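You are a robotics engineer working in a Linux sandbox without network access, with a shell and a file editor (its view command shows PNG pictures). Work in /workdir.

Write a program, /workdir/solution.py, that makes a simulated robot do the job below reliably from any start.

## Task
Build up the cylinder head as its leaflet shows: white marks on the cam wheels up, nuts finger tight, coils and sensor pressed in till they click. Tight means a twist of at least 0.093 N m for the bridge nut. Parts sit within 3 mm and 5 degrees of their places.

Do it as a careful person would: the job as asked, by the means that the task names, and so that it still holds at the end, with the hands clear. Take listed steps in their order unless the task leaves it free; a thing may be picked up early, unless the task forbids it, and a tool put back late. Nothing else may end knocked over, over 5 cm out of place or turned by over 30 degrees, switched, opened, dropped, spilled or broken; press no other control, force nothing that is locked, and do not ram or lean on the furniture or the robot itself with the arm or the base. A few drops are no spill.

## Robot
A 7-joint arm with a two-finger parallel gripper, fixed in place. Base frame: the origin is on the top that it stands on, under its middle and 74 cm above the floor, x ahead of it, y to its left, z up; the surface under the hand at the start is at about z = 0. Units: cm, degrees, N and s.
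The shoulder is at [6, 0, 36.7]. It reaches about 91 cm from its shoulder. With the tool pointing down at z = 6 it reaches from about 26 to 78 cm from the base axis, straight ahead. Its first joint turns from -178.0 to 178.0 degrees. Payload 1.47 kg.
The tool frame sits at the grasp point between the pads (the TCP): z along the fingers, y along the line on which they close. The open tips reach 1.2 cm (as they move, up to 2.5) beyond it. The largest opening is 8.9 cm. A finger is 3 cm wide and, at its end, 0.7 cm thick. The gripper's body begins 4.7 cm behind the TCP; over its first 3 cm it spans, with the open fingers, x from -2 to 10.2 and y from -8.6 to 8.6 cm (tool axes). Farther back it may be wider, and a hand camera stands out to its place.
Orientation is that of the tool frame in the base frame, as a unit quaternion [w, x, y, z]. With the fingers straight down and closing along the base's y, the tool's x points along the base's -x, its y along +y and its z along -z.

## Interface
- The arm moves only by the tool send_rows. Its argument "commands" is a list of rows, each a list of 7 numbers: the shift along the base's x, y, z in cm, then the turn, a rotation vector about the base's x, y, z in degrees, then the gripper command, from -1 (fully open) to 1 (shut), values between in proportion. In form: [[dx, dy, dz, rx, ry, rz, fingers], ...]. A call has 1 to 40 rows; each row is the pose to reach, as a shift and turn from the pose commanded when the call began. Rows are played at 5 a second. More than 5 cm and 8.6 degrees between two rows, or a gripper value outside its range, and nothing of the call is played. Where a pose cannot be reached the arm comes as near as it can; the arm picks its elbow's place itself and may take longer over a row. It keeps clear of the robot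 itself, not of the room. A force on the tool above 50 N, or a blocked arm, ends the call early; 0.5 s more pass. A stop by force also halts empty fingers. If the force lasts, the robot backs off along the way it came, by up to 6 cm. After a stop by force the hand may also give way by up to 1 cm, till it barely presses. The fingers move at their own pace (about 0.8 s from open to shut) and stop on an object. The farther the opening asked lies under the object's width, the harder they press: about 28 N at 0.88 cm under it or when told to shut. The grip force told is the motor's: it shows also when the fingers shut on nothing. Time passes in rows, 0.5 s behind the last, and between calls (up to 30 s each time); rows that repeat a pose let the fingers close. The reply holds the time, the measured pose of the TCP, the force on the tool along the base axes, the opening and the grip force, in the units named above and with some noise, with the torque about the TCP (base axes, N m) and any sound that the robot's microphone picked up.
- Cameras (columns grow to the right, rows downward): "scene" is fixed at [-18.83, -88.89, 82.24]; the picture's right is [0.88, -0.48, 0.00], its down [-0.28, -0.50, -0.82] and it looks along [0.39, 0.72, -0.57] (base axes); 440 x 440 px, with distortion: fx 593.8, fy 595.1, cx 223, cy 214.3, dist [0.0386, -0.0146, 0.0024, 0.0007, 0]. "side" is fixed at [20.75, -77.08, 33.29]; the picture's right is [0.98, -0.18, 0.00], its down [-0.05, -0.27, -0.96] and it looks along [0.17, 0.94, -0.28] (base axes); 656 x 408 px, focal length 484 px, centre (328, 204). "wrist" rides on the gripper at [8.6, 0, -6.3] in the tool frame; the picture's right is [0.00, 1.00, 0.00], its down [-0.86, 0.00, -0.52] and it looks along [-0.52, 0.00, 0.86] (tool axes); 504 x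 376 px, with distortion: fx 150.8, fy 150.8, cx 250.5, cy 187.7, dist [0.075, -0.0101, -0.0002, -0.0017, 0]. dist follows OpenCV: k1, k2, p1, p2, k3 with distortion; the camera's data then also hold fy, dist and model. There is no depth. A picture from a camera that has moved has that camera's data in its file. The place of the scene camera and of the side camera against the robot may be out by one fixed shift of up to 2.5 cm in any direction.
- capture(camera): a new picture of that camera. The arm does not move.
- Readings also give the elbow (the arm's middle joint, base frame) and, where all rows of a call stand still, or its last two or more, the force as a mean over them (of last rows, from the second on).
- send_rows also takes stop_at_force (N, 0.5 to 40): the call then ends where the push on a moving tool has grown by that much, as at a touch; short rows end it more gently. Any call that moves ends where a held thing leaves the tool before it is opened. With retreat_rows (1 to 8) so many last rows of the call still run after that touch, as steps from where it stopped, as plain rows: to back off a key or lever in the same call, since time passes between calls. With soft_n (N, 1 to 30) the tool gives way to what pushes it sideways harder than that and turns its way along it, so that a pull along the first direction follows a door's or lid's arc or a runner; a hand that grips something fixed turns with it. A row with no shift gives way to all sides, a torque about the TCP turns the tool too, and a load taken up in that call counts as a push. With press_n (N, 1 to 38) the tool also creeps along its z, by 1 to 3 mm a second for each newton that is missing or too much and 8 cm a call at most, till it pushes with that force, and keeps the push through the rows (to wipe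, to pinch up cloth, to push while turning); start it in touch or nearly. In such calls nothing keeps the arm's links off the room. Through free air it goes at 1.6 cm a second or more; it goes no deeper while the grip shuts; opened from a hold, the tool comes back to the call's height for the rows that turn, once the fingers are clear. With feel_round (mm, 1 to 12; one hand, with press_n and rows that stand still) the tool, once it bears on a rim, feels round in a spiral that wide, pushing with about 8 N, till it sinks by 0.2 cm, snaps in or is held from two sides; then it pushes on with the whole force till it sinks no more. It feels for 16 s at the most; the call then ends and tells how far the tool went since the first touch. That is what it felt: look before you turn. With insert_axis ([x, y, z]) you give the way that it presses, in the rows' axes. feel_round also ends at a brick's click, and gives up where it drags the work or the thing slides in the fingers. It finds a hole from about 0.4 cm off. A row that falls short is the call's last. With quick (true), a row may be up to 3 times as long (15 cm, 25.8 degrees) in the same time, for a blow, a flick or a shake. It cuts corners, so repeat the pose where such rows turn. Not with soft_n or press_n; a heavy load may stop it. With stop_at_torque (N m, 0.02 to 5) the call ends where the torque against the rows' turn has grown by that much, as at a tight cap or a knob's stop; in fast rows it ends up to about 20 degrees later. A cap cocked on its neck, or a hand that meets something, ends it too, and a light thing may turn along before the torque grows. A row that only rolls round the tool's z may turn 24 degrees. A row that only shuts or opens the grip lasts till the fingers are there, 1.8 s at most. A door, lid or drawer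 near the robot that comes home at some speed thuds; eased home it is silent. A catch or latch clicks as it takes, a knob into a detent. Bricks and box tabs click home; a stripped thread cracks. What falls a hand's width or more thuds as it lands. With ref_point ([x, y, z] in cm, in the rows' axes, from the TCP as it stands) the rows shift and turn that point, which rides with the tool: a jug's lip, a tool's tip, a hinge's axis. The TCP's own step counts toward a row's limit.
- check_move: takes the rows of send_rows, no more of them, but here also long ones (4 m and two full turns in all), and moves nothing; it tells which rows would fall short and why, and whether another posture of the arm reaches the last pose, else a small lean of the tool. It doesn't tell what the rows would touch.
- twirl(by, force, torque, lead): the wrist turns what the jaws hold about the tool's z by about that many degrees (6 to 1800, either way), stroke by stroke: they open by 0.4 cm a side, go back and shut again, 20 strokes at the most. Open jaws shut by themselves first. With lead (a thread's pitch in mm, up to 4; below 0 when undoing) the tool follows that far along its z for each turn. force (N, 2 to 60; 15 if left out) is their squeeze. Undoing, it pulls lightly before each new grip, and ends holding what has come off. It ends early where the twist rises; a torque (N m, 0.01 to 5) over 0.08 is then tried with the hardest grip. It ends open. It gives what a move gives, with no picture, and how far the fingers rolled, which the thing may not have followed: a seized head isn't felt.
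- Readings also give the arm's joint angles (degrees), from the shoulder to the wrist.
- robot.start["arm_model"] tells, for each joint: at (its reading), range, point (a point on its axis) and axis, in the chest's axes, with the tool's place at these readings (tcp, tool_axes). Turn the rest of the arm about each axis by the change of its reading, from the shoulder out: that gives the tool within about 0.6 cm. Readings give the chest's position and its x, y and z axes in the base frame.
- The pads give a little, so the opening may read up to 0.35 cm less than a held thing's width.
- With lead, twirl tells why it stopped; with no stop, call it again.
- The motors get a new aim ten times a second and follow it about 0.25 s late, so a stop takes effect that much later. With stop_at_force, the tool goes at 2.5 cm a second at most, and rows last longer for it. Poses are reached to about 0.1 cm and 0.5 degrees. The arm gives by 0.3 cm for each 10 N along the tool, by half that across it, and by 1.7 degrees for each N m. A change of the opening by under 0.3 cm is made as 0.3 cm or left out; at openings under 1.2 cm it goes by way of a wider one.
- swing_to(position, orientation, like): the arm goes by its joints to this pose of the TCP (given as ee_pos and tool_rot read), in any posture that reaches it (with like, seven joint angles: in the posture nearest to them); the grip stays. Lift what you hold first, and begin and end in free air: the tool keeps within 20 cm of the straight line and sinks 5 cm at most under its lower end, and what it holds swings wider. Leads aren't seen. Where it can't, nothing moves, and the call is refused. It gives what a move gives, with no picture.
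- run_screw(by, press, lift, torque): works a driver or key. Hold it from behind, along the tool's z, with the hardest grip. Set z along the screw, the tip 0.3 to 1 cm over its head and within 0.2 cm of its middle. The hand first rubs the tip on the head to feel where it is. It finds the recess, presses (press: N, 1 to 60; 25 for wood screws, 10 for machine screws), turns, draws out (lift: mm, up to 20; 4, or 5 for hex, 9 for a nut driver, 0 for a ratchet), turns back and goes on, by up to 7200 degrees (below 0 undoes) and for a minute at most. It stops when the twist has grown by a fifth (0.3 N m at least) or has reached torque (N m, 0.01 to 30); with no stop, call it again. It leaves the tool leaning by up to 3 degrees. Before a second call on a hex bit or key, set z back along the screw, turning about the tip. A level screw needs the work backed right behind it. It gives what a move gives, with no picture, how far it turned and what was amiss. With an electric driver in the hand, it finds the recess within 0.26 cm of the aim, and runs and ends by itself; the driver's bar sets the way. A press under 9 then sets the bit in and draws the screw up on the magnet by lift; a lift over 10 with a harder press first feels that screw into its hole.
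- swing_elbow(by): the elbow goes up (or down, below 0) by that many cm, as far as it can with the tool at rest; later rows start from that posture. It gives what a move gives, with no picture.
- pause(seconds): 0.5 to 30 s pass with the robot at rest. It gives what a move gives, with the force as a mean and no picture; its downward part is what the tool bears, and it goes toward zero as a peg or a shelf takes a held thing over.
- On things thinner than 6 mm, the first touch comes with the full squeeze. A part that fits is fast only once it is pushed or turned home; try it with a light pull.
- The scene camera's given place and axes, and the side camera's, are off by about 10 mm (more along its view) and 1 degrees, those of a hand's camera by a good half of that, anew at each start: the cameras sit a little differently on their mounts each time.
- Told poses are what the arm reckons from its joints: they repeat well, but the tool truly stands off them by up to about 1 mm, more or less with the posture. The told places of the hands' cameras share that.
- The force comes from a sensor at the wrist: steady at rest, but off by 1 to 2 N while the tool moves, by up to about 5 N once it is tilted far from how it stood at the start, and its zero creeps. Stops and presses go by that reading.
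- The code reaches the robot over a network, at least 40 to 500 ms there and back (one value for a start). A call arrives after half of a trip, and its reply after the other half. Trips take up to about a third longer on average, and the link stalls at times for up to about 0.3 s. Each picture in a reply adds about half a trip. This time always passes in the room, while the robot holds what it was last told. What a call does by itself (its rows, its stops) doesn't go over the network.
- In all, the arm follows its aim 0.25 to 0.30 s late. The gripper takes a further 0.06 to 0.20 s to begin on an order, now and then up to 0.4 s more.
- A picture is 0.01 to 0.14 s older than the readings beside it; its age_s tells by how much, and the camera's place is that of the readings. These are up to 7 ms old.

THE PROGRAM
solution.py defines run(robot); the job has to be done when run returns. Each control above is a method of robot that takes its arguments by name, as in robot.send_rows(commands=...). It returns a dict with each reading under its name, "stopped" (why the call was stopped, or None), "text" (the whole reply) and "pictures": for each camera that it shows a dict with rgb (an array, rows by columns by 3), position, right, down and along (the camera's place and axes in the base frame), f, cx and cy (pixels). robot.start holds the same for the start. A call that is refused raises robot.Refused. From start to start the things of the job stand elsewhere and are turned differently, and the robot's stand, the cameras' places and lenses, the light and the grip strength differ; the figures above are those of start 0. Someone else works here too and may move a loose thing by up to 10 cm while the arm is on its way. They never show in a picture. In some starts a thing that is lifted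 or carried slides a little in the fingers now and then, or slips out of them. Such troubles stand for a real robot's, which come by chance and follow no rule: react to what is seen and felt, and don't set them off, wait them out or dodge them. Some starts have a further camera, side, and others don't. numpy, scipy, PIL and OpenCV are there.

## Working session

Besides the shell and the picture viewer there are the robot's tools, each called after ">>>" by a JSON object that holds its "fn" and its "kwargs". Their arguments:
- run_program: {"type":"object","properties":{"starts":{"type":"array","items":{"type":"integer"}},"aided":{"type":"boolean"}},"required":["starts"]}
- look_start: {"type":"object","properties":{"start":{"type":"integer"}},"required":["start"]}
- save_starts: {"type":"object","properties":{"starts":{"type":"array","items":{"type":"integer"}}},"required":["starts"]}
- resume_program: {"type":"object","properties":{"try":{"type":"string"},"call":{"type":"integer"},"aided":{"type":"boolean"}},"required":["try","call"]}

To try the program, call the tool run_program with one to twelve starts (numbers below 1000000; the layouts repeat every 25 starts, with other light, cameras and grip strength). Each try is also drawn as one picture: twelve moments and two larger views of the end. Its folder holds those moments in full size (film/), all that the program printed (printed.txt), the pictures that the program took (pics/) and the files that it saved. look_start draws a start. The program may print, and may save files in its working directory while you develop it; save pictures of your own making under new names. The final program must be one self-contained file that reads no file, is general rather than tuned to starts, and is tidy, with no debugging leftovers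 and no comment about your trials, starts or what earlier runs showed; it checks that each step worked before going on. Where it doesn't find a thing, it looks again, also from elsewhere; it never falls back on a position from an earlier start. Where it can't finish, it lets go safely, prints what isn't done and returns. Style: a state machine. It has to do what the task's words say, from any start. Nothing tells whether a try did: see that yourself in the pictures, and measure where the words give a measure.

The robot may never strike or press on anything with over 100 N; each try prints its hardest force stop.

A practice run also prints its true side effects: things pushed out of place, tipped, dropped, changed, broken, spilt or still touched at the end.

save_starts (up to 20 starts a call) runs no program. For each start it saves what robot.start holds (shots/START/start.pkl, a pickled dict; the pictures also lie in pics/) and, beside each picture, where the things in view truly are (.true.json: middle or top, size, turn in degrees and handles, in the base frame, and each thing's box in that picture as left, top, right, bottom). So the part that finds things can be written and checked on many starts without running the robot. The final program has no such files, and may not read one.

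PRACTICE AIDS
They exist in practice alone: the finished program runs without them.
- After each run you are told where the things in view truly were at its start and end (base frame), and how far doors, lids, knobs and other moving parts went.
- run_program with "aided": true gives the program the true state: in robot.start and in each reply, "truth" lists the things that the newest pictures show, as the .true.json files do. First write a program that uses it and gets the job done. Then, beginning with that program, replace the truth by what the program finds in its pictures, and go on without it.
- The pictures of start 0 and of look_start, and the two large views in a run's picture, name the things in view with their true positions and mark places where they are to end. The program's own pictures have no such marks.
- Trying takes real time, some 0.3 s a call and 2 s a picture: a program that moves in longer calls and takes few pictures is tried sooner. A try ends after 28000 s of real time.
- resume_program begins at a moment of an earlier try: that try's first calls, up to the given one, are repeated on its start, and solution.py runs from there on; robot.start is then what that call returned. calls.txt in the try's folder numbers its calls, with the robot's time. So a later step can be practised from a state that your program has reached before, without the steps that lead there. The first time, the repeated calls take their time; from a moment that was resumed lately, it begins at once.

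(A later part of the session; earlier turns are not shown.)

```bash
cd /workdir; wc -l src/*; cat build.sh; cat src/80_job.py
```

```text
    20 src/00_head.py
   221 src/10_geometry.py
   136 src/20_robot.py
   257 src/30_things.py
   125 src/40_view.py
   122 src/50_fit.py
   207 src/55_search.py
    86 src/57_examine.py
   160 src/60_paths.py
   270 src/62_grips.py
    78 src/63_scene.py
   263 src/64_plans.py
    58 src/65_viewpoints.py
   159 src/70_arm.py
    69 src/75_nut.py
   617 src/80_job.py
  2848 total
#!/bin/bash
# build.sh [extra dev file]  -> solution.py
cd /workdir; cat src/*.py > core.py; cat core.py $@ > solution.py; python3 -m py_compile solution.py && wc -l solution.py


# ---------------------------------------------------------------------------------------------------------
# The job
# ---------------------------------------------------------------------------------------------------------

MARK_AIM, MARK_LIMIT = 1.5, 4.5
SETBACKS_PER_SEAT, PRESSES = 20, 2
MISFITS_TO_REGRIP, MISFITS_TO_DISTRUST = 3, 5  # after so many, a part is gripped anew, or its pose in the fingers is doubted
SEARCH_ROUNDS = ((18, 5), (32, 8), (200, 14))
OBLIQUE = unit(ring(1.0, 1.0, 4))


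class State(Enum):
    SURVEY = auto()      # find the head and everything else, and measure the camera's mounting
    CHOOSE = auto()      # decide on the next step
    SEARCH = auto()      # look for things that are not where they were
    EXAMINE = auto()     # see which way up a part lies that was found again
    PUSH = auto()        # push a part out to where it can be gripped
    PICK = auto()        # grip a part and lift it
    CARRY = auto()       # take it over its seat or over a free spot
    SET_DOWN = auto()    # put it on the bench to grip it anew
    INSERT = auto()      # lower it into its seat
    START_NUT = auto()   # turn a nut till its thread has taken
    TIGHTEN = auto()     # run it down and tighten it
    PRESS = auto()       # press a part home
    CHECK = auto()       # see that the part sits as it should
    READ_MARKS = auto()  # see that the white marks are up; work on the head can roll the camshafts
    TURN_CAM = auto()    # turn a camshaft by its wheel
    RECOVER = auto()     # get clear after a setback
    FINISH = auto()      # clear the hand and report
    DONE = auto()


@dataclass
class Quest:
    """A search for a kind of thing round a spot. It widens with each round and keeps its views.

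    A part that was lost `over_seat` may have dropped into it.
    """
    kind: Kind
    spot: np.ndarray
    rounds: int = 0
    over_seat: bool = False
    views: list = field(default_factory=list)


class Job:
    def __init__(self, robot):
        self.arm, self.scene = Arm(robot), None
        self.seat = self.plan = self.way = self.grip = self.quest = self.fault = None
        self.angles = {}
        self.setbacks = self.misfits = self.presses = self.turns = 0
        self.unchecked = self.regripping = False

    def run(self, state=State.SURVEY):
        while state is not State.DONE:
            log_state(self, state)
            try:
                state = getattr(self, state.name.lower())()
            except Setback as setback:
                print(f"{state.name.lower()}: {setback}")
                self.setbacks += 1
                state = State.RECOVER if self.setbacks <= SETBACKS_PER_SEAT else State.FINISH

    def fail(self, fault):
        self.fault = fault
        return State.FINISH

    # ----- getting about -----

    def arrive(self, lane, tool, load=NO_LOAD):
        """Swings to the top of a lane; tells whether the arm can go down it to the tool pose."""
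        obstacles = self.scene.swing_obstacles(7.5 if len(load) else 11.0)
        return self.arm.swing(lane.joints, obstacles, load) and self.arm.reaches([*lane.stops[::-1], tool])

    def arrive_at_one(self, visits):
        """Swings over the first of the visits that the arm can make, and returns that one, or None."""
        return next((visit for visit in itertools.islice(visits, 4) if self.arrive(visit.lane, visit.tool)), None)

    # ----- looking round -----

    def look_from(self, stops, obstacles):
        return [self.arm.look() for joints in tour(self.arm.joints, stops) if self.arm.swing(joints, obstacles)]

    def look_over(self, area, known, most):
        """New views of an area of the bench, chosen to add most to the known ones."""
        blockers, points = STAND + self.scene.solids(*self.scene.loose), area.spots(3.5) + 1.5 * Z
        points = points[(clearance(points[:, None], 0.0, blockers) > 0) & (length(points - SHOULDER * X) < 88)]
        azimuth, radius = product(np.arange(-135.0, 136, 15), [30.0, 42, 54, 64])
        places = apply(turn(Z, azimuth) @ shift(radius, 0, 22), 0 * X) + SHOULDER * X
        places = places[length(places[:, None, :2] - points[:, :2]).min(1, initial=np.inf) < 16]
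        obstacles = self.scene.swing_obstacles(15.0)
        choices = viewpoints(places, np.arange(0, 360, 60), obstacles)
        return self.look_from(covering_postures(choices, points, blockers, known, most), obstacles)

    def look_at_head(self):
        obstacles, stops = self.scene.swing_obstacles(14.5), []
        for yaw, side, height in zip(np.arange(0.0, 360, 45), [6, 6, -6, -6] * 2, [18.5, 24] * 4):
            places = apply(shift(*self.scene.head.pose[:3, 3]) @ turn(Z, yaw), lattice([-5, -9, -1], [side, 0, -side], height))
            stops += list(viewpoints(places, [yaw], obstacles)[:1])
        return self.look_from(stops, obstacles)

    def close_views(self, thing, focus, directions, nearest):
        """Takes, one by one, close views of a point of a thing from those of the directions that can be had."""
        arm = self.arm
        arm.set_fingers(FULL_GAP)
        for direction in directions:
            visit = self.arrive_at_one(close_viewpoints(self.scene, thing, focus, direction, nearest))
            if visit:
                arm.descend(*visit.lane.stops[-2::-1], visit.tool)
                view = arm.look()
                arm.retreat()
                yield view

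    def survey(self):
        arm, unknown = self.arm, [layer(28.0)]
        arm.go(moved(arm.pose, max(35 - arm.pose[2, 3], 0) * Z))
        azimuths = np.arange(-105.0, 106, 30) + 10 * (self.setbacks % 3)
        tools = moved(turn(Z, azimuths) @ shift(43, 0, 34) @ turn(Z, -90.0 + 60 * self.setbacks) @ POINTING_DOWN, SHOULDER * X)
        joints, costs = best_postures(tools, unknown)
        views = self.look_from(sorted(joints[np.isfinite(costs)], key=lambda q: q[0] + q[2]), unknown)
        arm.camera.balance(views)
        evidence = Evidence(views, list(STAND))
        area = bench_area(evidence)
        leaflets = find(LEAFLET, evidence, area)
        evidence.cover([solid for leaflet in leaflets for solid in leaflet.solids])
        heads = find(HEAD, evidence, area)
        if not heads or not leaflets:
            raise Setback("the head or its leaflet was not found")
        scene = self.scene = Scene(heads[0], leaflets[0], area)
        views += self.look_at_head()
        blockers = STAND + scene.leaflet.solids
        scene.head = (find(HEAD, Evidence(views, list(blockers)), Area([scene.head.middle], 12)) or heads)[0]
        share = calibrate(scene.head, views, blockers)
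        log("head", share, scene.head.pose[:2, 3], heading(scene.head.pose[:3, 0]), arm.camera.correction[:3, 3], turn_between(np.eye(4), arm.camera.correction))
        if share < 0.45:
            self.scene = None
            raise Setback("the head could not be measured")
        fit_resting(scene.leaflet, views, STAND + scene.head.solids)
        scene.area = bench_area(Evidence(views, STAND + scene.solids()))
        views += self.look_over(scene.area, views, 10)
        scene.find_missing(views, scene.area)
        log_scene(self, views)
        return State.CHOOSE

    def search(self):
        scene, quest, spots = self.scene, self.quest, self.scene.area.spots(2.0)
        radius, count = SEARCH_ROUNDS[min(quest.rounds, len(SEARCH_ROUNDS) - 1)]
        near = spots[length((spots - quest.spot)[:, :2]) < radius]
        area = Area(near, 1.0) if len(near) > 30 else scene.area
        if quest.rounds >= len(SEARCH_ROUNDS):
            self.setbacks += 4
            scene.reconsider(quest.views, quest.kind)
        self.arm.set_fingers(FULL_GAP)
        views = self.look_over(area, quest.views, count)
        quest.rounds, quest.views = quest.rounds + 1, quest.views[-count:] + views
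        for thing in scene.gone(views):
            log("  gone", thing.kind.name, thing.middle)
            scene.lose(thing)
        scene.unsure += [thing for thing in scene.find_missing(quest.views, area, quest.kind) if thing.kind in SECTIONS]
        log_scene(self, quest.views)
        return State.CHOOSE if self.setbacks <= SETBACKS_PER_SEAT else State.FINISH

    def examine(self):
        """Looks at the part from above, and then along and across the way that it seems to lie."""
        scene, quest = self.scene, self.quest
        thing, far = scene.unsure.pop(), quest.views
        kind, solids, nearest = thing.kind, scene.solids(thing), 8.0 + thing.kind.size
        views = list(self.close_views(thing, thing.middle, [Z], nearest))
        anchor = Area([apply(thing.pose, kind.marks[0].points[0])], 2.0)
        seen = as_it_lies((find(kind, Evidence(views + far, STAND + solids), anchor) or [thing])[0], views or far, solids)
        log("  first", angle_between(seen.pose[:3, 2], Z), seen.score, seen.middle - thing.middle)
        views += self.close_views(thing, seen.middle, OBLIQUE @ level_frame(seen)[:3, :3].T, nearest)
        views += far * (len(views) < 2)
        seen = as_it_lies(seen, views, solids)
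        log_examined(self, thing, seen, views)
        scene.loose.remove(thing)
        colours = Evidence(views, STAND + solids).agreement(kind.marks, seen.pose[None])[0]
        if seen.score * colours > 0.2 and has_room(seen, STAND + solids):
            scene.loose.append(replace(seen, examined=True))
            return State.CHOOSE
        scene.mistaken.append(thing)
        scene.unsure += [thing for thing in scene.find_missing(far, Area([quest.spot], 20), kind) if thing.kind in SECTIONS]
        if not scene.unsure:
            quest.views, quest.rounds = [], 0
        raise Setback(f"no {kind.name} is where one seemed to be")

    def look_for(self, thing, reason):
        """Has a loose thing looked for anew."""
        self.scene.lose(thing)
        self.quest = Quest(thing.kind, thing.middle)
        raise Setback(f"the {thing.kind.name} {reason}")

    def confirm(self, thing, views):
        """Measures a part that is about to be touched. A small one has to match well, or it may have been upset."""
        solids = STAND + self.scene.solids(thing)
        log_before = thing.middle
        edges = fit_resting(thing, views, solids, settled=True) or 0.0
        colours = Evidence(views, solids).agreement(thing.kind.marks, thing.pose[None])[0]
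        log("  confirm", edges, colours, thing.middle, thing.middle - log_before, log_truth(self, thing))
        if edges < 0.22 or not thing.examined and (colours < 0.4 or edges < (0.5 if thing.kind in (TAPPET, NUT) else 0.3)):
            self.look_for(thing, "is not where it was")

    def locate_head(self, views):
        """The head's pose as the views show it round the seat, or as it was if they do not tell."""
        scene, head = self.scene, self.scene.assembly()
        held = placed(self.seat.kind.solids, views[-1].tool @ inverse(self.grip.tool)) if self.grip else []
        blockers = STAND + scene.solids(scene.head, *scene.fitted.values()) + held
        edges = fit_edges(head, views, [0.25, 0.25, 0.2, 0, 0, 0.3], shift(*(head.pose @ self.seat.pose)[:3, 3]), blockers)
        log("  head", edges, (head.pose @ self.seat.pose - scene.head.pose @ self.seat.pose)[:3, 3], log_truth(self, scene.head))
        return head.pose if (edges or 0.0) > 0.3 else scene.head.pose

    # ----- deciding -----

    def choose(self):
        scene, quest = self.scene, self.quest
        self.seat = next((seat for seat in SEATS if seat not in scene.fitted), None)
        if self.seat is None:
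            return State.FINISH
        if scene.unsure:
            return State.EXAMINE
        if quest and (not quest.rounds or scene.missing(quest.kind) and quest.rounds < len(SEARCH_ROUNDS)):
            return State.SEARCH
        if quest and quest.over_seat and scene.missing(quest.kind):
            self.quest = None
            self.count_as_fitted()
            return State.CHECK
        if not scene.parts(self.seat.kind):
            if not quest or quest.kind is not self.seat.kind:
                self.quest = Quest(self.seat.kind, scene.head.middle, len(SEARCH_ROUNDS) - 1)
            return State.SEARCH
        clearing = self.seat.kind is INLET_CAM and self.setbacks < SETBACKS_PER_SEAT / 2 and clearing_step(scene)
        self.quest, self.plan = None, clearing or plan_for(scene, self.seat, self.regripping)
        if self.plan is None:
            self.setbacks += 4
            self.look_for(scene.parts(self.seat.kind)[0], "cannot be taken to its seat")
        log_plan(self)
        return State.PICK if isinstance(self.plan, Transfer) else State.PUSH

    # ----- taking parts -----

    def approach(self, thing, lane, tool):
        """Goes down the lane to just short of a part, and returns the tool pose that suits where it is seen to be."""
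        held_as, views = inverse(thing.pose) @ tool, [self.arm.look()]
        self.confirm(thing, views)
        for other in self.scene.gone(views) if not self.setbacks else ():
            if length(other.middle - thing.middle) < 16 + other.kind.size:
                self.quest = Quest(other.kind, other.middle)
                raise Setback(f"the {other.kind.name} seems to have been moved")
        tool, planned = thing.pose @ held_as, tool
        if length(tool[:3, 3] - planned[:3, 3]) > 1.0 or length(turn_between(tool, planned)) > 10:
            raise Setback(f"the {thing.kind.name} lies differently")
        self.arm.descend(*lane.stops[-2::-1], moved(tool, 3.0 * unit(lane.stops[0][:3, 3] - planned[:3, 3])))
        views.append(self.arm.look())
        self.confirm(thing, views)
        return thing.pose @ held_as

    def push(self):
        arm, push, visit = self.arm, self.plan, self.plan.visit
        self.scene.pushes.append(push)
        arm.set_fingers(0.0)
        if not self.arrive(visit.lane, visit.tool):
            raise Setback(f"the {push.thing.kind.name} is out of reach")
        tool = self.approach(push.thing, visit.lane, visit.tool)
        arm.trail.append(arm.pose)
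        if arm.get_to(tool):
            tool = arm.pose
            arm.trail.append(tool)
            if not push.by_top:
                arm.feel(moved(tool, push.stroke), force=9, step=0.25)
            elif arm.feel(moved(tool, -0.9 * Z), force=3, step=0.1):
                arm.trail.append(moved(tool, push.stroke * [1, 1, 0]))
                arm.stand(4, press_n=4, insert_axis=[0, 0, -1])
< truncated lines 296-333 >
...    return self.arm.gap > 0.7

    def look_at_grip(self):
        """Brings the held part's pose in the fingers up to date, and returns the view that shows it."""
        view, kind = self.arm.look(), self.plan.thing.kind
        if not self.holds():
            raise Setback(f"the {kind.name} slipped out")
        log_hand(self, view, "now")
        held = seen_in_fingers(Thing(kind, view.tool @ inverse(self.grip.tool)), view)
        self.grip = replace(self.grip, tool=inverse(held.pose) @ view.tool)
        if abs(self.arm.gap - self.grip.width) > 0.8 or held.score < 0.2:
            self.misfits = max(self.misfits, MISFITS_TO_DISTRUST)
        return view

    def has_slid(self):
        """Whether the held part sits too differently from what was planned."""
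        error = inverse(self.plan.grip.tool) @ self.grip.tool
        return length(error[:3, 3]) > 0.45 or length(turn_between(np.eye(4), error)) > 5

    def carry(self):
        arm, plan, thing = self.arm, self.plan, self.plan.thing
        self.look_at_grip()
        if self.has_slid():
            plan.grip = replace(self.grip, fits=can_fit(thing.kind, self.grip.tool))
        for _ in range(6):
            if not plan.end.way(plan.grip) or not plan.stage and (not plan.grip.fits or self.misfits >= MISFITS_TO_REGRIP):
                thing.pose = arm.pose @ inverse(self.grip.tool)
                detour = staged_transfer(self.scene, thing, None, [plan.grip], None)
                if detour is None:
                    break
                plan.end, plan.stage = detour.end, detour.stage
            self.way = plan.end.way(plan.grip)
            if self.arrive(self.way.loaded, self.way.tool, load_of(thing.kind, self.grip)):
                return State.SET_DOWN if plan.stage else State.INSERT
            plan.end.reject(plan.grip)
        raise Setback(f"no place was found for the {thing.kind.name}")

    # ----- putting parts down and in -----

    def let_go(self):
        """Opens the fingers, and keeps the empty hand's lane as the way back."""
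        arm, self.grip = self.arm, None
        off = (arm.pose[:3, 3] - self.way.tool[:3, 3]) * [1, 1, 0]
        arm.trail = [moved(stop, off) for stop in self.way.empty.stops[::-1]]
        arm.set_fingers(self.way.opening)

    def count_as_fitted(self):
        self.scene.fitted[self.seat] = Thing(self.seat.kind, self.scene.head.pose @ self.seat.pose)
        self.unchecked, self.presses, self.turns = True, 0, 0

    def leave_in_seat(self):
        self.count_as_fitted()
        self.let_go()
        self.arm.retreat()

    def lower_by_feel(self, *stops):
        """Lowers the hand through the stops and on down, till it or what it holds touches."""
        self.arm.trail.append(self.arm.pose)
        self.arm.feel(*stops, moved(stops[-1], -stops[-1][2, 3] * Z), force=3, step=0.15)

    def lower_to_stage(self):
        arm, way, stage = self.arm, self.way, self.plan.stage
        arm.descend(*[moved(stop, 1.0 * Z) for stop in way.loaded.stops[-2::-1]])
        self.look_at_grip()
        goal = way.part @ self.grip.tool
        goal = moved(goal, max((0.1 if stage.height else -0.3) - hand_room(goal, way.opening, [BENCH]), 0) * Z)
        arm.align(moved(goal, 1.2 * Z))
        if arm.feel(moved(goal, (0.0 if stage.height else -0.6) * Z), force=3, step=0.12) and arm.pose[2, 3] > goal[2, 3] + 0.9:
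            raise Setback("the spot for setting the part down is taken")
        log("  down", arm.pose[:3, 3] - goal[:3, 3], arm.stopped)

    def set_down(self):
        arm, way, stage, kind = self.arm, self.way, self.plan.stage, self.plan.thing.kind
        thing, distrusted = Thing(kind, moved(way.part, -stage.height * Z), stage.rest), self.misfits >= MISFITS_TO_DISTRUST
        try:
            if distrusted:
                self.lower_by_feel(*way.loaded.stops[::-1])
            else:
                self.lower_to_stage()
        except Setback:
            self.scene.lost.append(thing)
            self.plan.end.ways[self.plan.grip], self.misfits = None, self.misfits + 2
            raise
        self.scene.loose.append(thing)
        if distrusted or stage is not stages_of(kind)[0]:
            self.scene.lose(thing)
            self.quest = Quest(kind, thing.middle)
        self.setbacks, self.regripping = self.setbacks + 1, True
        self.let_go()
        arm.retreat()
        return State.CHOOSE

    def insert(self):
        arm, way, seat = self.arm, self.way, self.seat
        views = [self.look_at_grip()]
        if not self.has_slid():
            arm.descend(*way.loaded.stops[-2::-1])
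            views.append(self.look_at_grip())
        self.misfits += 1
        if self.has_slid() or self.misfits > MISFITS_TO_DISTRUST:
            raise Setback(f"the {seat.kind.name} slid in the fingers")
        goal = self.locate_head(views) @ inverse(self.scene.head.pose) @ way.part @ self.grip.tool
        arm.align(moved(goal, (seat.entry - seat.release + 0.5) * Z))

        idle, (force, step) = arm.force[2], (4, 0.07) if seat.kind is NUT else (9, 0.1)

        def height():
            return arm.pose[2, 3] - goal[2, 3]

        def lower():
            depth = height() + (0.0 if seat.kind is TAPPET else 0.6)
            return arm.feel(moved(arm.pose, -depth * Z), force=force, step=step) or arm.force[2] > idle + 2.5

        touched = lower()
        log("  lowered", touched, height(), arm.force, arm.gap)
        if height() > 0.4 and self.holds() and seat.kind is not NUT:
            arm.stand(6, press_n=5, insert_axis=[0, 0, -1], feel_round=5)
            log("  felt round", height(), arm.pose[:2, 3] - goal[:2, 3], arm.force, arm.stopped)
            touched = height() < 0.4 or lower()
            log("  lowered", touched, height(), arm.force, arm.gap)
        arm.trail.append(moved(arm.pose, 2.0 * Z))
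        if height() > 0.45 or not self.holds() or not touched and seat.kind is not TAPPET:
            raise Setback(f"the {seat.kind.name} did not go in")
        if seat.kind is NUT:
            return State.START_NUT
        self.leave_in_seat()
        return State.PRESS if seat.clicks and not arm.clicked else State.CHECK

    def nut_axis(self):
        return apply(self.arm.pose @ inverse(self.grip.tool), 0 * X)

    def start_nut(self):
        """Turns the nut back a little and then on, under a light push, till a light pull no longer lifts it."""
        arm, touching = self.arm, self.arm.pose
        low, high = turning_room(touching, arm.joints, self.nut_axis(), NUT_OPENING, self.scene.obstacles())
        for offset in np.r_[[0 * X], ring(0.2, 0, 4)]:
            start = moved(touching, offset)
            if offset.any():
                arm.align(moved(start, 0.5 * Z))
                arm.feel(moved(start, -0.5 * Z), force=3, step=0.12)
            for angle in (max(min(-25, high - 60), low), 60.0):
                arm.sweep(circled(arm.pose, self.nut_axis(), np.linspace(0, angle, 9)), press_n=3, insert_axis=[0, 0, -1])
            arm.go(moved(arm.pose, 0.1 * Z))
            log_before = arm.pose[2, 3]
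            taken = arm.feel(moved(arm.pose, 0.5 * Z), force=3, step=0.08)
            log("  thread", taken, log_before - touching[2, 3], arm.pose[2, 3] - touching[2, 3], arm.force, arm.gap)
            if not self.holds():
                break
            if taken:
                arm.go(moved(arm.pose, -0.1 * Z))
                return State.TIGHTEN
        raise Setback("the nut's thread did not take")

    def tighten(self):
        strokes, self.fault = Strokes(self.arm, self.nut_axis(), self.scene.obstacles()), "a nut is not tight"
        log("  room", strokes.low, strokes.high, self.arm.joints)
        try:
            if strokes.tighten():
                self.fault = None
            self.arm.set_fingers(NUT_OPENING)
            strokes.go(0.0)
        finally:
            self.leave_in_seat()
        return State.CHECK

    @contextmanager
    def holding(self, thing, play):
        """Grips a fitted part for a while; before and after, the fingers stand open by `play` more than its width."""
        arm, opening = self.arm, SEATED_SECTIONS[thing.kind].width + play
        arm.set_fingers(opening)
        visit = self.arrive_at_one(holds_in_seat(self.scene, thing, opening))
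        if not visit:
            raise Setback(f"the {thing.kind.name} is out of reach")
        arm.descend(*visit.lane.stops[-2::-1], visit.tool)
        arm.align(visit.tool)
        try:
            arm.set_fingers(0.0)
            log("  holding", arm.gap, arm.force, angle_between(visit.tool[:3, 2], -Z))
            yield
        finally:
            arm.set_fingers(opening)
        arm.retreat()

    def press(self):
        """A part that snaps in is pushed by the pads, which cushion the snap; by the tips only if the pads slide on it."""
        arm, seat, thing = self.arm, self.seat, self.scene.fitted[self.seat]
        self.presses += 1
        if seat.clicks and self.presses <= PRESSES:
            with self.holding(thing, WIDE):
                arm.press(47)
            return State.CHECK
        top = thing.middle + (thing.kind.middle[2] + seat.release + 0.4) * Z
        arm.set_fingers(0.0)
        touch = self.arrive_at_one(touches(self.scene, thing, top[None], -0.6 * Z, tool_turns(() if seat.clicks else LEANS)))
        if not touch:
            raise Setback(f"the {thing.kind.name} is out of reach")
        arm.descend(*touch.lane.stops[-2::-1], moved(touch.tool, 1.5 * Z))
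        if arm.feel(moved(touch.tool, -1.5 * Z), force=3, step=0.1):
            log("  top", arm.pose[2, 3] - touch.tool[2, 3], arm.force)
            arm.press(47 if seat.clicks else 10)
        arm.retreat()
        return State.CHECK

    # ----- checking -----

    def seen_in_seat(self, views):
        """The newly fitted part as the views show it, scored by its edges, and how far it stands above its seat."""
        thing, frame = self.scene.fitted[self.seat], self.locate_head(views) @ self.seat.pose
        seen, roll = Thing(thing.kind, frame, Rest(frame, (0.2, 1, 1), STUDS[0, 2])), 10 * (thing.kind in CAMS)
        seen.score = fit_edges(seen, views, [0.08 + roll / 50, 0.08, 0.7, roll, 0, 0], frame, STAND + self.scene.solids(thing)) or 0.0
        log("  check", len(views), seen.score, (inverse(frame) @ seen.pose)[:3, 3], turn_between(np.eye(4), inverse(frame) @ seen.pose)[0], log_truth(self, thing))
        return seen, seen.pose[2, 3] - frame[2, 3]

    def check(self):
        scene, seat, thing = self.scene, self.seat, self.scene.fitted[self.seat]
        seen, height = self.seen_in_seat([self.arm.look()])
        if seen.score < 0.6 or abs(height) > 0.3 or self.fault:
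            top = thing.middle + 0.8 * thing.kind.middle[2] * Z
            views = self.close_views(thing, top, OBLIQUE @ scene.head.pose[:3, :3].T, 8.0 + min(thing.kind.size, 6))
            views = list(itertools.islice(views, 2))
            seen, height = self.seen_in_seat(views) if views else (seen, height)
            log_views(self, "check", views)
        if seen.score < 0.3:
            del scene.fitted[seat]
            self.unchecked, self.fault, self.quest = False, None, Quest(thing.kind, thing.middle)
            raise Setback(f"the {thing.kind.name} is not in its seat")
        if self.fault:
            return State.FINISH
        home = self.arm.clicked and height < 0.9 if seat.clicks else height < 0.3
        if not home and self.presses < PRESSES * (1 + seat.clicks) and thing.kind not in (NUT, *CAMS):
            return State.PRESS
        if not home and (seat.clicks or height > 0.55):
            return self.fail(f"a {thing.kind.name} is not home")
        return State.READ_MARKS

    def read_marks(self):
        scene, self.angles = self.scene, {}
        cams = [thing for thing in scene.fitted.values() if thing.kind in CAMS]
        if cams:
            focus = np.mean([apply(cam.pose, [-12.2, 0, 1.0]) for cam in cams], 0)
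            directions = unit(lattice([-1, -0.5], [0, -0.5, 0.5], 1.2)) @ scene.head.pose[:3, :3].T
            for view in self.close_views(cams[0], focus, directions, 13.0):
                angles = {cam: mark_angle(cam, view, STAND + scene.solids(cam)) for cam in cams}
                self.angles = {cam: angle for cam, angle in angles.items() if angle is not None} | self.angles
                if len(self.angles) == len(cams):
                    break
        worst = max(map(abs, self.angles.values()), default=0.0)
        if worst > MARK_AIM and self.turns < (20 if worst > MARK_LIMIT else 4):
            return State.TURN_CAM
        if worst > MARK_LIMIT:
            return self.fail("a white mark is not up")
        self.setbacks, self.regripping, self.unchecked = 0, False, False
        return State.CHOOSE

    def turn_cam(self):
        arm, cam = self.arm, max(self.angles, key=lambda cam: abs(self.angles[cam]))
        self.turns += 1
        with self.holding(cam, NARROW):
            angle = mark_angle(cam, arm.look(), STAND + self.scene.solids(cam))
            angle = np.clip(self.angles[cam] if angle is None else angle, -12, 12)
            arm.go(cam.pose @ turn(X, -angle) @ inverse(cam.pose) @ arm.pose)
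            arm.rest()
        return State.READ_MARKS

    # ----- getting clear -----

    def recover(self):
        arm, scene = self.arm, self.scene
        if self.grip:
            arm.rest(1.0)
            if not self.holds():
                kind, spot = self.plan.thing.kind, arm.pose[:3, 3]
                near = length(spot[:2] - (scene.head.pose @ self.seat.pose)[:2, 3]) < 3 + kind.size
                self.grip, self.quest = None, Quest(kind, spot, over_seat=near and kind is self.seat.kind and kind is not NUT)
        arm.retreat()
        if scene is None:
            return State.SURVEY
        if self.grip:
            return State.CARRY
        higher = moved(arm.pose, max(HOVER_HEIGHT + 3 - arm.pose[2, 3], 0) * Z)
        if hand_room(along([arm.pose, higher], 1.2), arm.gap, scene.obstacles()).min() > 0 and arm.reaches([higher]):
            arm.go(higher)
        return State.CHECK if self.unchecked else State.CHOOSE

    def finish(self):
        arm = self.arm
        with suppress(Setback):
            arm.retreat()
            if self.grip:
                self.misfits = np.inf
                self.carry()
                self.set_down()
        with suppress(Setback):
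            if self.grip:
                self.lower_by_feel(arm.pose)
                arm.set_fingers(self.grip.width + WIDE)
            arm.retreat()
            arm.go(moved(arm.pose, max(30 - arm.pose[2, 3], 0) * Z))
        left = [seat.kind.name for seat in SEATS if not self.scene or seat not in self.scene.fitted]
        undone = [self.fault] * bool(self.fault) + ["not fitted: " + ", ".join(left)] * bool(left)
        print("Not done: " + "; ".join(undone) if undone else "The cylinder head is built up.")
        return State.DONE


def run(robot):
    Job(robot).run()
```

```bash
cd /workdir; cat src/64_plans.py src/63_scene.py
```

```text
# ---------------------------------------------------------------------------------------------------------
# Deciding how a part gets to its seat
# ---------------------------------------------------------------------------------------------------------

EASY_COST, STAGING_COST = 3.0, 1.5
LEANS, PUSHING_LEANS = (20.0, 35.0, 50.0), (20.0, 35.0, 50.0, 65.0, 75.0)


@dataclass
class Stage:
    """A way to put a part down: it is let go at `pose`, `height` above the bench, and settles in `rest`."""
    rest: Rest
    pose: np.ndarray
    height: float


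@dataclass
class Transfer:
    """Picks a part up at one place and takes it to another: its seat or, to be gripped anew, a spot on the bench."""
    thing: Thing
    grip: Grip
    start: Place
    end: Place
    cost: float
    stage: Stage = None


@dataclass
class Push:
    """Sets the shut finger tips behind a point of a part, or on its top, and moves them on by `stroke`."""
    thing: Thing
    contact: np.ndarray
    visit: Visit
    stroke: np.ndarray
    by_top: bool


def source_place(scene, thing, *ignored, tight=False):
    """Where a part is picked up. If that is `tight`, the finger tips may brush what is next to it."""
    lift = max(thing.rest.enclosed - thing.pose[2, 3], 0.0) + (2.2 if thing.kind in CAMS else 0.8)
    return Place(thing.kind, thing.pose, [solid.grown(-0.35 * tight) for solid in scene.obstacles(thing, *ignored)], lift)


def seat_place(scene, seat, thing):
    return Place(seat.kind, moved(scene.head.pose @ seat.pose, seat.release * Z), scene.obstacles(thing),
                 seat.entry - seat.release + 1.0, seat.kind is NUT)


@lru_cache(maxsize=None)
def stages_of(kind):
    """The ways to put a part down, the ones that leave it most nearly upright first.

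    Where the fingers would touch the bench first, it is let go just above it, or on an edge from which it tips
    onto its face.
    """
    stages, tips = [], {BRIDGE: (35.0, -35.0), NUT: (35.0,)}.get(kind, ())
    for rest in sorted([kind.rests[0], *kind.upsets], key=lambda rest: -round(rest.pose[2, 2], 2)):
        for height, roll in itertools.product((0.0, 0.5, 1.0), (0.0, *tips)):
            pose = turn(X, roll) @ rest.pose
            foot = kind.solids[0].at(pose)
            stages.append(Stage(rest, moved(pose, (height + (foot.extent[2] - foot.pose[2, 3]) * bool(roll)) * Z), height))
    return stages


def free_spots(scene, thing, count):
    """Spots of the bench in easy reach with room for the thing and the hand, the best first."""
    spots, near = scene.area.spots(2.5), (thing.middle + scene.head.middle) / 2 * [1, 1, 0]
    radius = length(spots - SHOULDER * X)
    spots, radius = spots[(radius > 27) & (radius < 64)], radius[(radius > 27) & (radius < 64)]
    solids = scene.obstacles(thing) + STAND
    low = np.minimum(clearance(spots[:, None] + Z, 0.0, solids, 20), scene.area.depth(spots) - 3)
    high = clearance(spots[:, None] + 10 * Z, 0.0, solids, 20)
    scores = 0.5 * np.minimum(low - thing.kind.size, 6) + 0.2 * high - length(spots - near) / 25 - np.abs(radius - 44) / 10
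    return spots[low > 3.5][apart(spots[low > 3.5], scores[low > 3.5], 9.0, count)]


def staging_frames(scene, thing, stage, spot):
    """Frames on the bench, turned every way, that put the stage at the spot with room round the part."""
    kind = thing.kind
    yaws = np.arange(0.0, 360, 360 if kind.is_round and abs(stage.pose[2, 2]) > 0.99 else 45)
    frames = moved(turn(Z, heading(spot - SHOULDER) + yaws) @ shift(*-apply(stage.pose, kind.middle)[:2]), spot)
    room = ball_room(frames @ stage.pose, kind.balls, scene.obstacles(thing) + STAND)
    return frames[(room > 1.0) & (scene.area.depth(apply(frames @ stage.pose, kind.balls[:, :3])).min(-1) > 3)]


def usable(kind, pose, grips):
    """The grips with which the hand keeps above the bench at that pose of the part."""
    place = Place(kind, pose, [])
    return [grip for grip in grips if len(place.choices(grip))]


def onward_cost(scene, thing, pose, seat, limit):
    """What it costs to take a part on from a pose: to its seat, or else to a stage that leaves it more upright."""
    kind, obstacles = thing.kind, scene.obstacles(thing)
    start, grips = Place(kind, pose, obstacles), usable(kind, pose, grips_of(kind))
    cost = best_grip(start, seat, [grip for grip in grips if grip.fits], limit)[1]
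    for stage in stages_of(kind):
        if np.isinf(cost) and stage.rest.pose[2, 2] > pose[2, 2] + 0.1:
            suited = usable(kind, stage.pose, grips)
            for frame in staging_frames(scene, thing, stage, apply(pose, kind.middle) * [1, 1, 0])[::2] if suited else ():
                cost = min(cost, best_grip(start, Place(kind, frame @ stage.pose, obstacles), suited, min(cost, limit))[1])
            cost += STAGING_COST
    return cost


def staged_transfer(scene, thing, start, grips, seat):
    """The best transfer, with one of the grips, to a place from which the part can be taken on to its seat (if any)."""
    kind, obstacles, spots = thing.kind, scene.obstacles(thing), free_spots(scene, thing, 4)
    grips = usable(kind, start.pose, grips) if start else grips
    for stage in stages_of(kind):
        suited = usable(kind, stage.pose, grips)
        for spot in spots if suited else ():
            best, limit = None, np.inf
            for frame in staging_frames(scene, thing, stage, spot):
                place = Place(kind, frame @ stage.pose, obstacles)
                grip, cost = best_grip(start or place, place, suited, limit)
                if grip and seat:
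                    cost = max(cost, onward_cost(scene, thing, frame @ stage.rest.pose, seat, limit))
                if cost < limit:
                    best, limit = Transfer(thing, grip, start, place, cost + STAGING_COST + 2 * stage.height, stage), cost
                if cost < EASY_COST:
                    break
            if best:
                return best
    return None


def tool_turns(leans=LEANS):
    """The tool pointing down, turned every way, upright and leaning."""
    lean, toward, roll = product(leans, np.arange(0.0, 360.0, 30.0), [0.0, 90.0, 180.0, 270.0])
    return np.r_[SPINS, turn(Z, toward) @ turn(Y, lean) @ turn(Z, roll)] @ POINTING_DOWN


def touches(scene, thing, points, stroke, turns):
    """Visits that bring the shut tips to one of the points by a thing, with room for a stroke from there.

    The first points are the better ones.
    """
    place = Place(thing.kind, thing.pose, scene.obstacles(thing))
    corners = apply(turns, lattice(BOTH * PAD_HALF_WIDTH, BOTH * 0.7, tip_reach(0.0)))
    lowest = corners[..., 2:] < corners[..., 2:].min(1, keepdims=True) + 0.01
    tools = moved(turns, points[:, None] - (corners * lowest).sum(1) / lowest.sum(1)).reshape(-1, 4, 4)
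    costs, room = np.repeat(0.1 * np.arange(len(points)), len(turns)), np.full(len(tools), 1.0)
    for share in spread(0, 1, 1.5 / length(stroke)):
        free = room > 0
        room[free] = np.minimum(room[free], hand_room(moved(tools[free], share * stroke), 0.0, place.obstacles) - 0.15)
    room[room > 0] *= hand_room(tools[room > 0], 0.0, place.own + [BENCH]) > 0.1
    for visit in place.visits(tools, 0.0, room, 12, costs):
        track = follow(visit.joints, along([visit.tool, moved(visit.tool, stroke)], 2.0))
        if track is not None and arm_room(track, place.obstacles + [BENCH]).min() > 0:
            yield visit


def holds_in_seat(scene, thing, opening):
    """Visits that put the open fingers round a fitted part; at a cam wheel, best with the camera on its outer side."""
    place, section = Place(thing.kind, thing.pose, scene.obstacles(thing)), SEATED_SECTIONS[thing.kind]
    tools = thing.pose @ np.array([grip.tool for grip in section.grips()])
    room = np.minimum(*(hand_room(tools, gap, place.obstacles) for gap in (opening, section.width)))
    return place.visits(tools, opening, room, 10, (thing.kind in CAMS) * 1.0 * (tools[:, :3, 0] @ thing.pose[:3, 0] > 0))


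def pushed(thing, contacts, offsets):
    """The poses that a thing goes through, sliding and turning, while a point of it is pushed along the bench."""
    track, steps = [np.tile(thing.pose, (len(contacts), 1, 1))], offsets / 8
    for done in range(8):
        points = contacts + done * steps
        levers = np.cross(Z, points - apply(track[-1], thing.kind.middle))
        angles = np.sum(levers * steps, -1) / (length(levers) ** 2 + (0.55 * thing.kind.size) ** 2)
        track.append(moved(circled(track[-1], points, -np.degrees(angles)), steps))
    return np.array(track)


def ease_of_gripping(thing, poses, obstacles):
    """For poses that a thing could be slid to: how much room its grips would have, and how well the arm reaches there."""
    place, grips = Place(thing.kind, thing.pose, []), grips_of(thing.kind)
    tools = inverse(thing.pose) @ np.concatenate([place.choices(grip) @ grip.tool for grip in grips])
    tools = np.random.default_rng(0).permutation(tools)[:40]
    room = hand_room(poses[:, None] @ tools, grips[0].width + NARROW, obstacles).clip(-4, 2)
    radius = length((apply(poses, thing.kind.middle) - SHOULDER)[:, :2])
    return room.max(1) + room.mean(1) - np.maximum(26 - radius, 0) / 5 - np.maximum(radius - 66, 0) / 2


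def pushes(scene, thing):
    """Ways to push the thing to where it is easier to grip, the best first.

    The finger tips go behind it. Where they have no room for that, they draw it a short way by its top.
    """
    obstacles, centres, radii = scene.obstacles(thing), apply(thing.pose, thing.kind.balls[:, :3]), thing.kind.balls[:, 3]
    ball, angle, mode = product(apart(centres, length(centres - thing.middle), 2.5, 8), np.arange(0.0, 360, 22.5), range(3))
    ways, by_top = turn(Z, angle)[:, :3, 0], mode == 2
    normals, offsets = np.where(by_top[:, None], Z, -ways), np.where(mode[:, None], 3.0, 6.0) * ways
    contacts = centres[ball] + radii[ball, None] * normals
    track = pushed(thing, contacts, offsets)
    swept = ball_room(track, thing.kind.balls, obstacles + STAND)
    allowed = np.flatnonzero((clearance((contacts + normals)[:, None], 0.0, thing.solids) > 0.7)
                             & (swept.min(0) > np.minimum(swept[0], 0.3) - 0.3)
                             & (scene.area.depth(apply(track[-1], thing.kind.middle)) > thing.kind.size + 2))
    ease = ease_of_gripping(thing, np.r_[[thing.pose], track[-1, allowed]], obstacles)
    gains = (ease[1:] - ease[0]) * np.where(by_top[allowed], 0.4, 1.0)
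    rise, back = product([-0.65, 0.0, 0.5], [0.6, 1.2, 2.0])
    for k in allowed[np.argsort(-gains)[:np.sum(gains > 0.15)]]:
        points, stroke = contacts[k] + np.outer(rise * radii[ball[k]], Z) - np.outer(back, ways[k]), offsets[k] + ways[k]
        if by_top[k]:
            points, stroke = contacts[k] + np.array([0.3 * Z - 0.25 * ways[k]]), offsets[k] - 0.6 * Z
        for visit in itertools.islice(touches(scene, thing, points, stroke, tool_turns(PUSHING_LEANS)), 1):
            yield Push(thing, contacts[k], visit, stroke, by_top[k])


def push_for(scene, thing):
    """The best push that has not been tried yet, or None."""
    def is_new(push):
        return all(length(push.contact - old.contact) > 1.0 or angle_between(push.stroke, old.stroke) > 30 for old in scene.pushes)

    return None if thing.rest.enclosed else next(filter(is_new, pushes(scene, thing)), None)


def freeing_step(scene, parts):
    """The gentlest step that gets one of the parts, or a neighbour that is in the way, out into the open; or None."""
    neighbours = [other for thing in parts for other in scene.loose
                  if other not in parts and other.kind in SECTIONS and ball_room(thing.pose, thing.kind.balls, other.solids) < 5
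                  and not any(map(source_place(scene, thing).way, grips_of(thing.kind)))
                  and any(map(source_place(scene, thing, other).way, grips_of(thing.kind)))]
    transfers = (staged_transfer(scene, thing, source_place(scene, thing, tight=tight), grips_of(thing.kind), None)
                 for tight in (False, True) for thing in parts + neighbours
                 if not tight or sum(length(spot - thing.middle) < 1.5 for spot in scene.misses) < 2)
    return next(filter(None, itertools.chain(transfers, (push_for(scene, thing) for thing in parts + neighbours))), None)


def clearing_step(scene):
    """A step toward getting a part out of a place where the fitted camshafts would keep the hand from it, or None."""
    cams = [solid for seat in SEATS if seat.kind in CAMS for solid in placed(seat.kind.solids, scene.head.pose @ seat.pose)]
    for thing in scene.loose:
        if thing.kind in SECTIONS and length(thing.middle - scene.head.middle) < 30:
            start = source_place(scene, thing)
            if not any(map(Place(thing.kind, thing.pose, start.obstacles + cams, start.lift).way, grips_of(thing.kind))):
                if step := freeing_step(scene, [thing]):
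                    return step
    return None


def plan_for(scene, seat, regripping):
    """The next step toward filling the seat: a Transfer, a Push, or None.

    Once `regripping` has begun, any way straight to the seat is taken, however awkward.
    """
    grips, end = grips_of(seat.kind), seat_place(scene, seat, None)
    fitting = [grip for grip in grips if grip.fits]
    parts = sorted(scene.parts(seat.kind), key=lambda thing: abs(length(thing.middle - SHOULDER * X) - 42))
    starts, best = {thing: source_place(scene, thing) for thing in parts}, None
    for thing, start in starts.items():
        grip, cost = best_grip(start, end, fitting, best.cost if best else np.inf)
        best = Transfer(thing, grip, start, end, cost) if grip else best
        if cost < EASY_COST:
            return best
    for thing, start in starts.items():
        if not best or best.cost > EASY_COST + STAGING_COST and not regripping:
            detour = staged_transfer(scene, thing, start, grips, end)
            best = detour if detour and (not best or detour.cost < best.cost) else best
        if best:
            return best
    return freeing_step(scene, parts)


# ---------------------------------------------------------------------------------------------------------
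# What is known of the bench
# ---------------------------------------------------------------------------------------------------------

class Scene:
    """The head, the leaflet, the loose things and the parts that are fitted.

    Things that are `lost` are kept clear of till they turn up again. `unsure` are finds that still need a close
    look, and `mistaken` those that it has not borne out. `pushes` are those tried so far, and `misses` the
    spots at which a grip has failed.
    """

    def __init__(self, head, leaflet, area):
        self.head, self.leaflet, self.area = head, leaflet, area
        self.loose, self.fitted, self.lost, self.unsure = [], {}, [], []
        self.mistaken, self.pushes, self.misses = [], [], []

    def solids(self, *without):
        things = [self.head, self.leaflet, *self.loose, *self.fitted.values()]
        return [solid for thing in things if thing not in without for solid in thing.solids]

    def obstacles(self, *without):
        """The things' solids, those of lost things, and the wall behind the leaflet."""
        wall = box((-40, -18.5), (-150, 150), (0, 150)).at(self.leaflet.pose)
        return self.solids(*without) + [solid for thing in self.lost for solid in thing.solids] + [wall]

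    def swing_obstacles(self, height):
        """For swings, the space over the bench counts as taken up to a height."""
        return self.obstacles() + [layer(height)]

    def assembly(self):
        """The head and its fitted parts as one thing. The bridges sit exactly enough to aim by."""
        solids = [solid for seat in self.fitted for solid in placed(seat.kind.solids, seat.pose)]
        outlines = [solid for seat in self.fitted if seat.kind is BRIDGE for solid in placed(BRIDGE.outlines, seat.pose)]
        return Thing(replace(HEAD, solids=HEAD.solids + solids, outlines=HEAD.outlines + outlines), self.head.pose, self.head.rest)

    def parts(self, kind):
        return [thing for thing in self.loose if thing.kind is kind]

    def missing(self, kind):
        return STOCK[kind][0] - len(self.parts(kind)) - sum(seat.kind is kind for seat in self.fitted)

    def gone(self, views):
        """The loose things that the views show to be no longer there."""
        return [thing for thing in self.loose if is_gone(thing, views, STAND + self.solids(thing))]

    def lose(self, thing):
        self.loose.remove(thing)
        self.lost.append(thing)

    def reconsider(self, views, kind):
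        """Gives up parts that are thought to lie where the views clearly show one of the kind."""
        self.mistaken = []
        others = [thing for thing in self.loose if thing.kind in SECTIONS and thing.kind is not kind and not thing.examined]
        for found in find(kind, Evidence(views, STAND + self.solids(*others)), self.area, max(self.missing(kind), 0)):
            for other in others:
                if found.score > max(STOCK[kind][1], other.score - 0.05) and other in self.loose and not has_room(found, other.solids, 0.5):
                    self.lose(other)

    def find_missing(self, views, area, sought=None):
        """Adds the missing things that the views show, and returns them. For the `sought` kind a faint likeness will do."""
        evidence, added = Evidence(views, STAND + self.solids()), []
        for kind, (_, least) in STOCK.items():
            wrong = [thing.middle for thing in self.mistaken if thing.kind is kind]
            found = find(kind, evidence, area, self.missing(kind) + len(wrong)) if self.missing(kind) else []
            found = [thing for thing in found if thing.score > (0.33 if kind is sought else least)
                     and all(length(thing.middle - spot) > 1.5 for spot in wrong)]
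            for thing in found[:self.missing(kind)]:
                self.loose.append(thing)
                added.append(thing)
                evidence.cover(thing.solids)
                alike = sorted((lost for lost in self.lost if lost.kind is kind), key=lambda lost: length(lost.middle - thing.middle))
                self.lost = [lost for lost in self.lost if lost not in alike[:1]]
        for thing in added:
            settle(thing, STAND + self.solids(thing))
        return added
```

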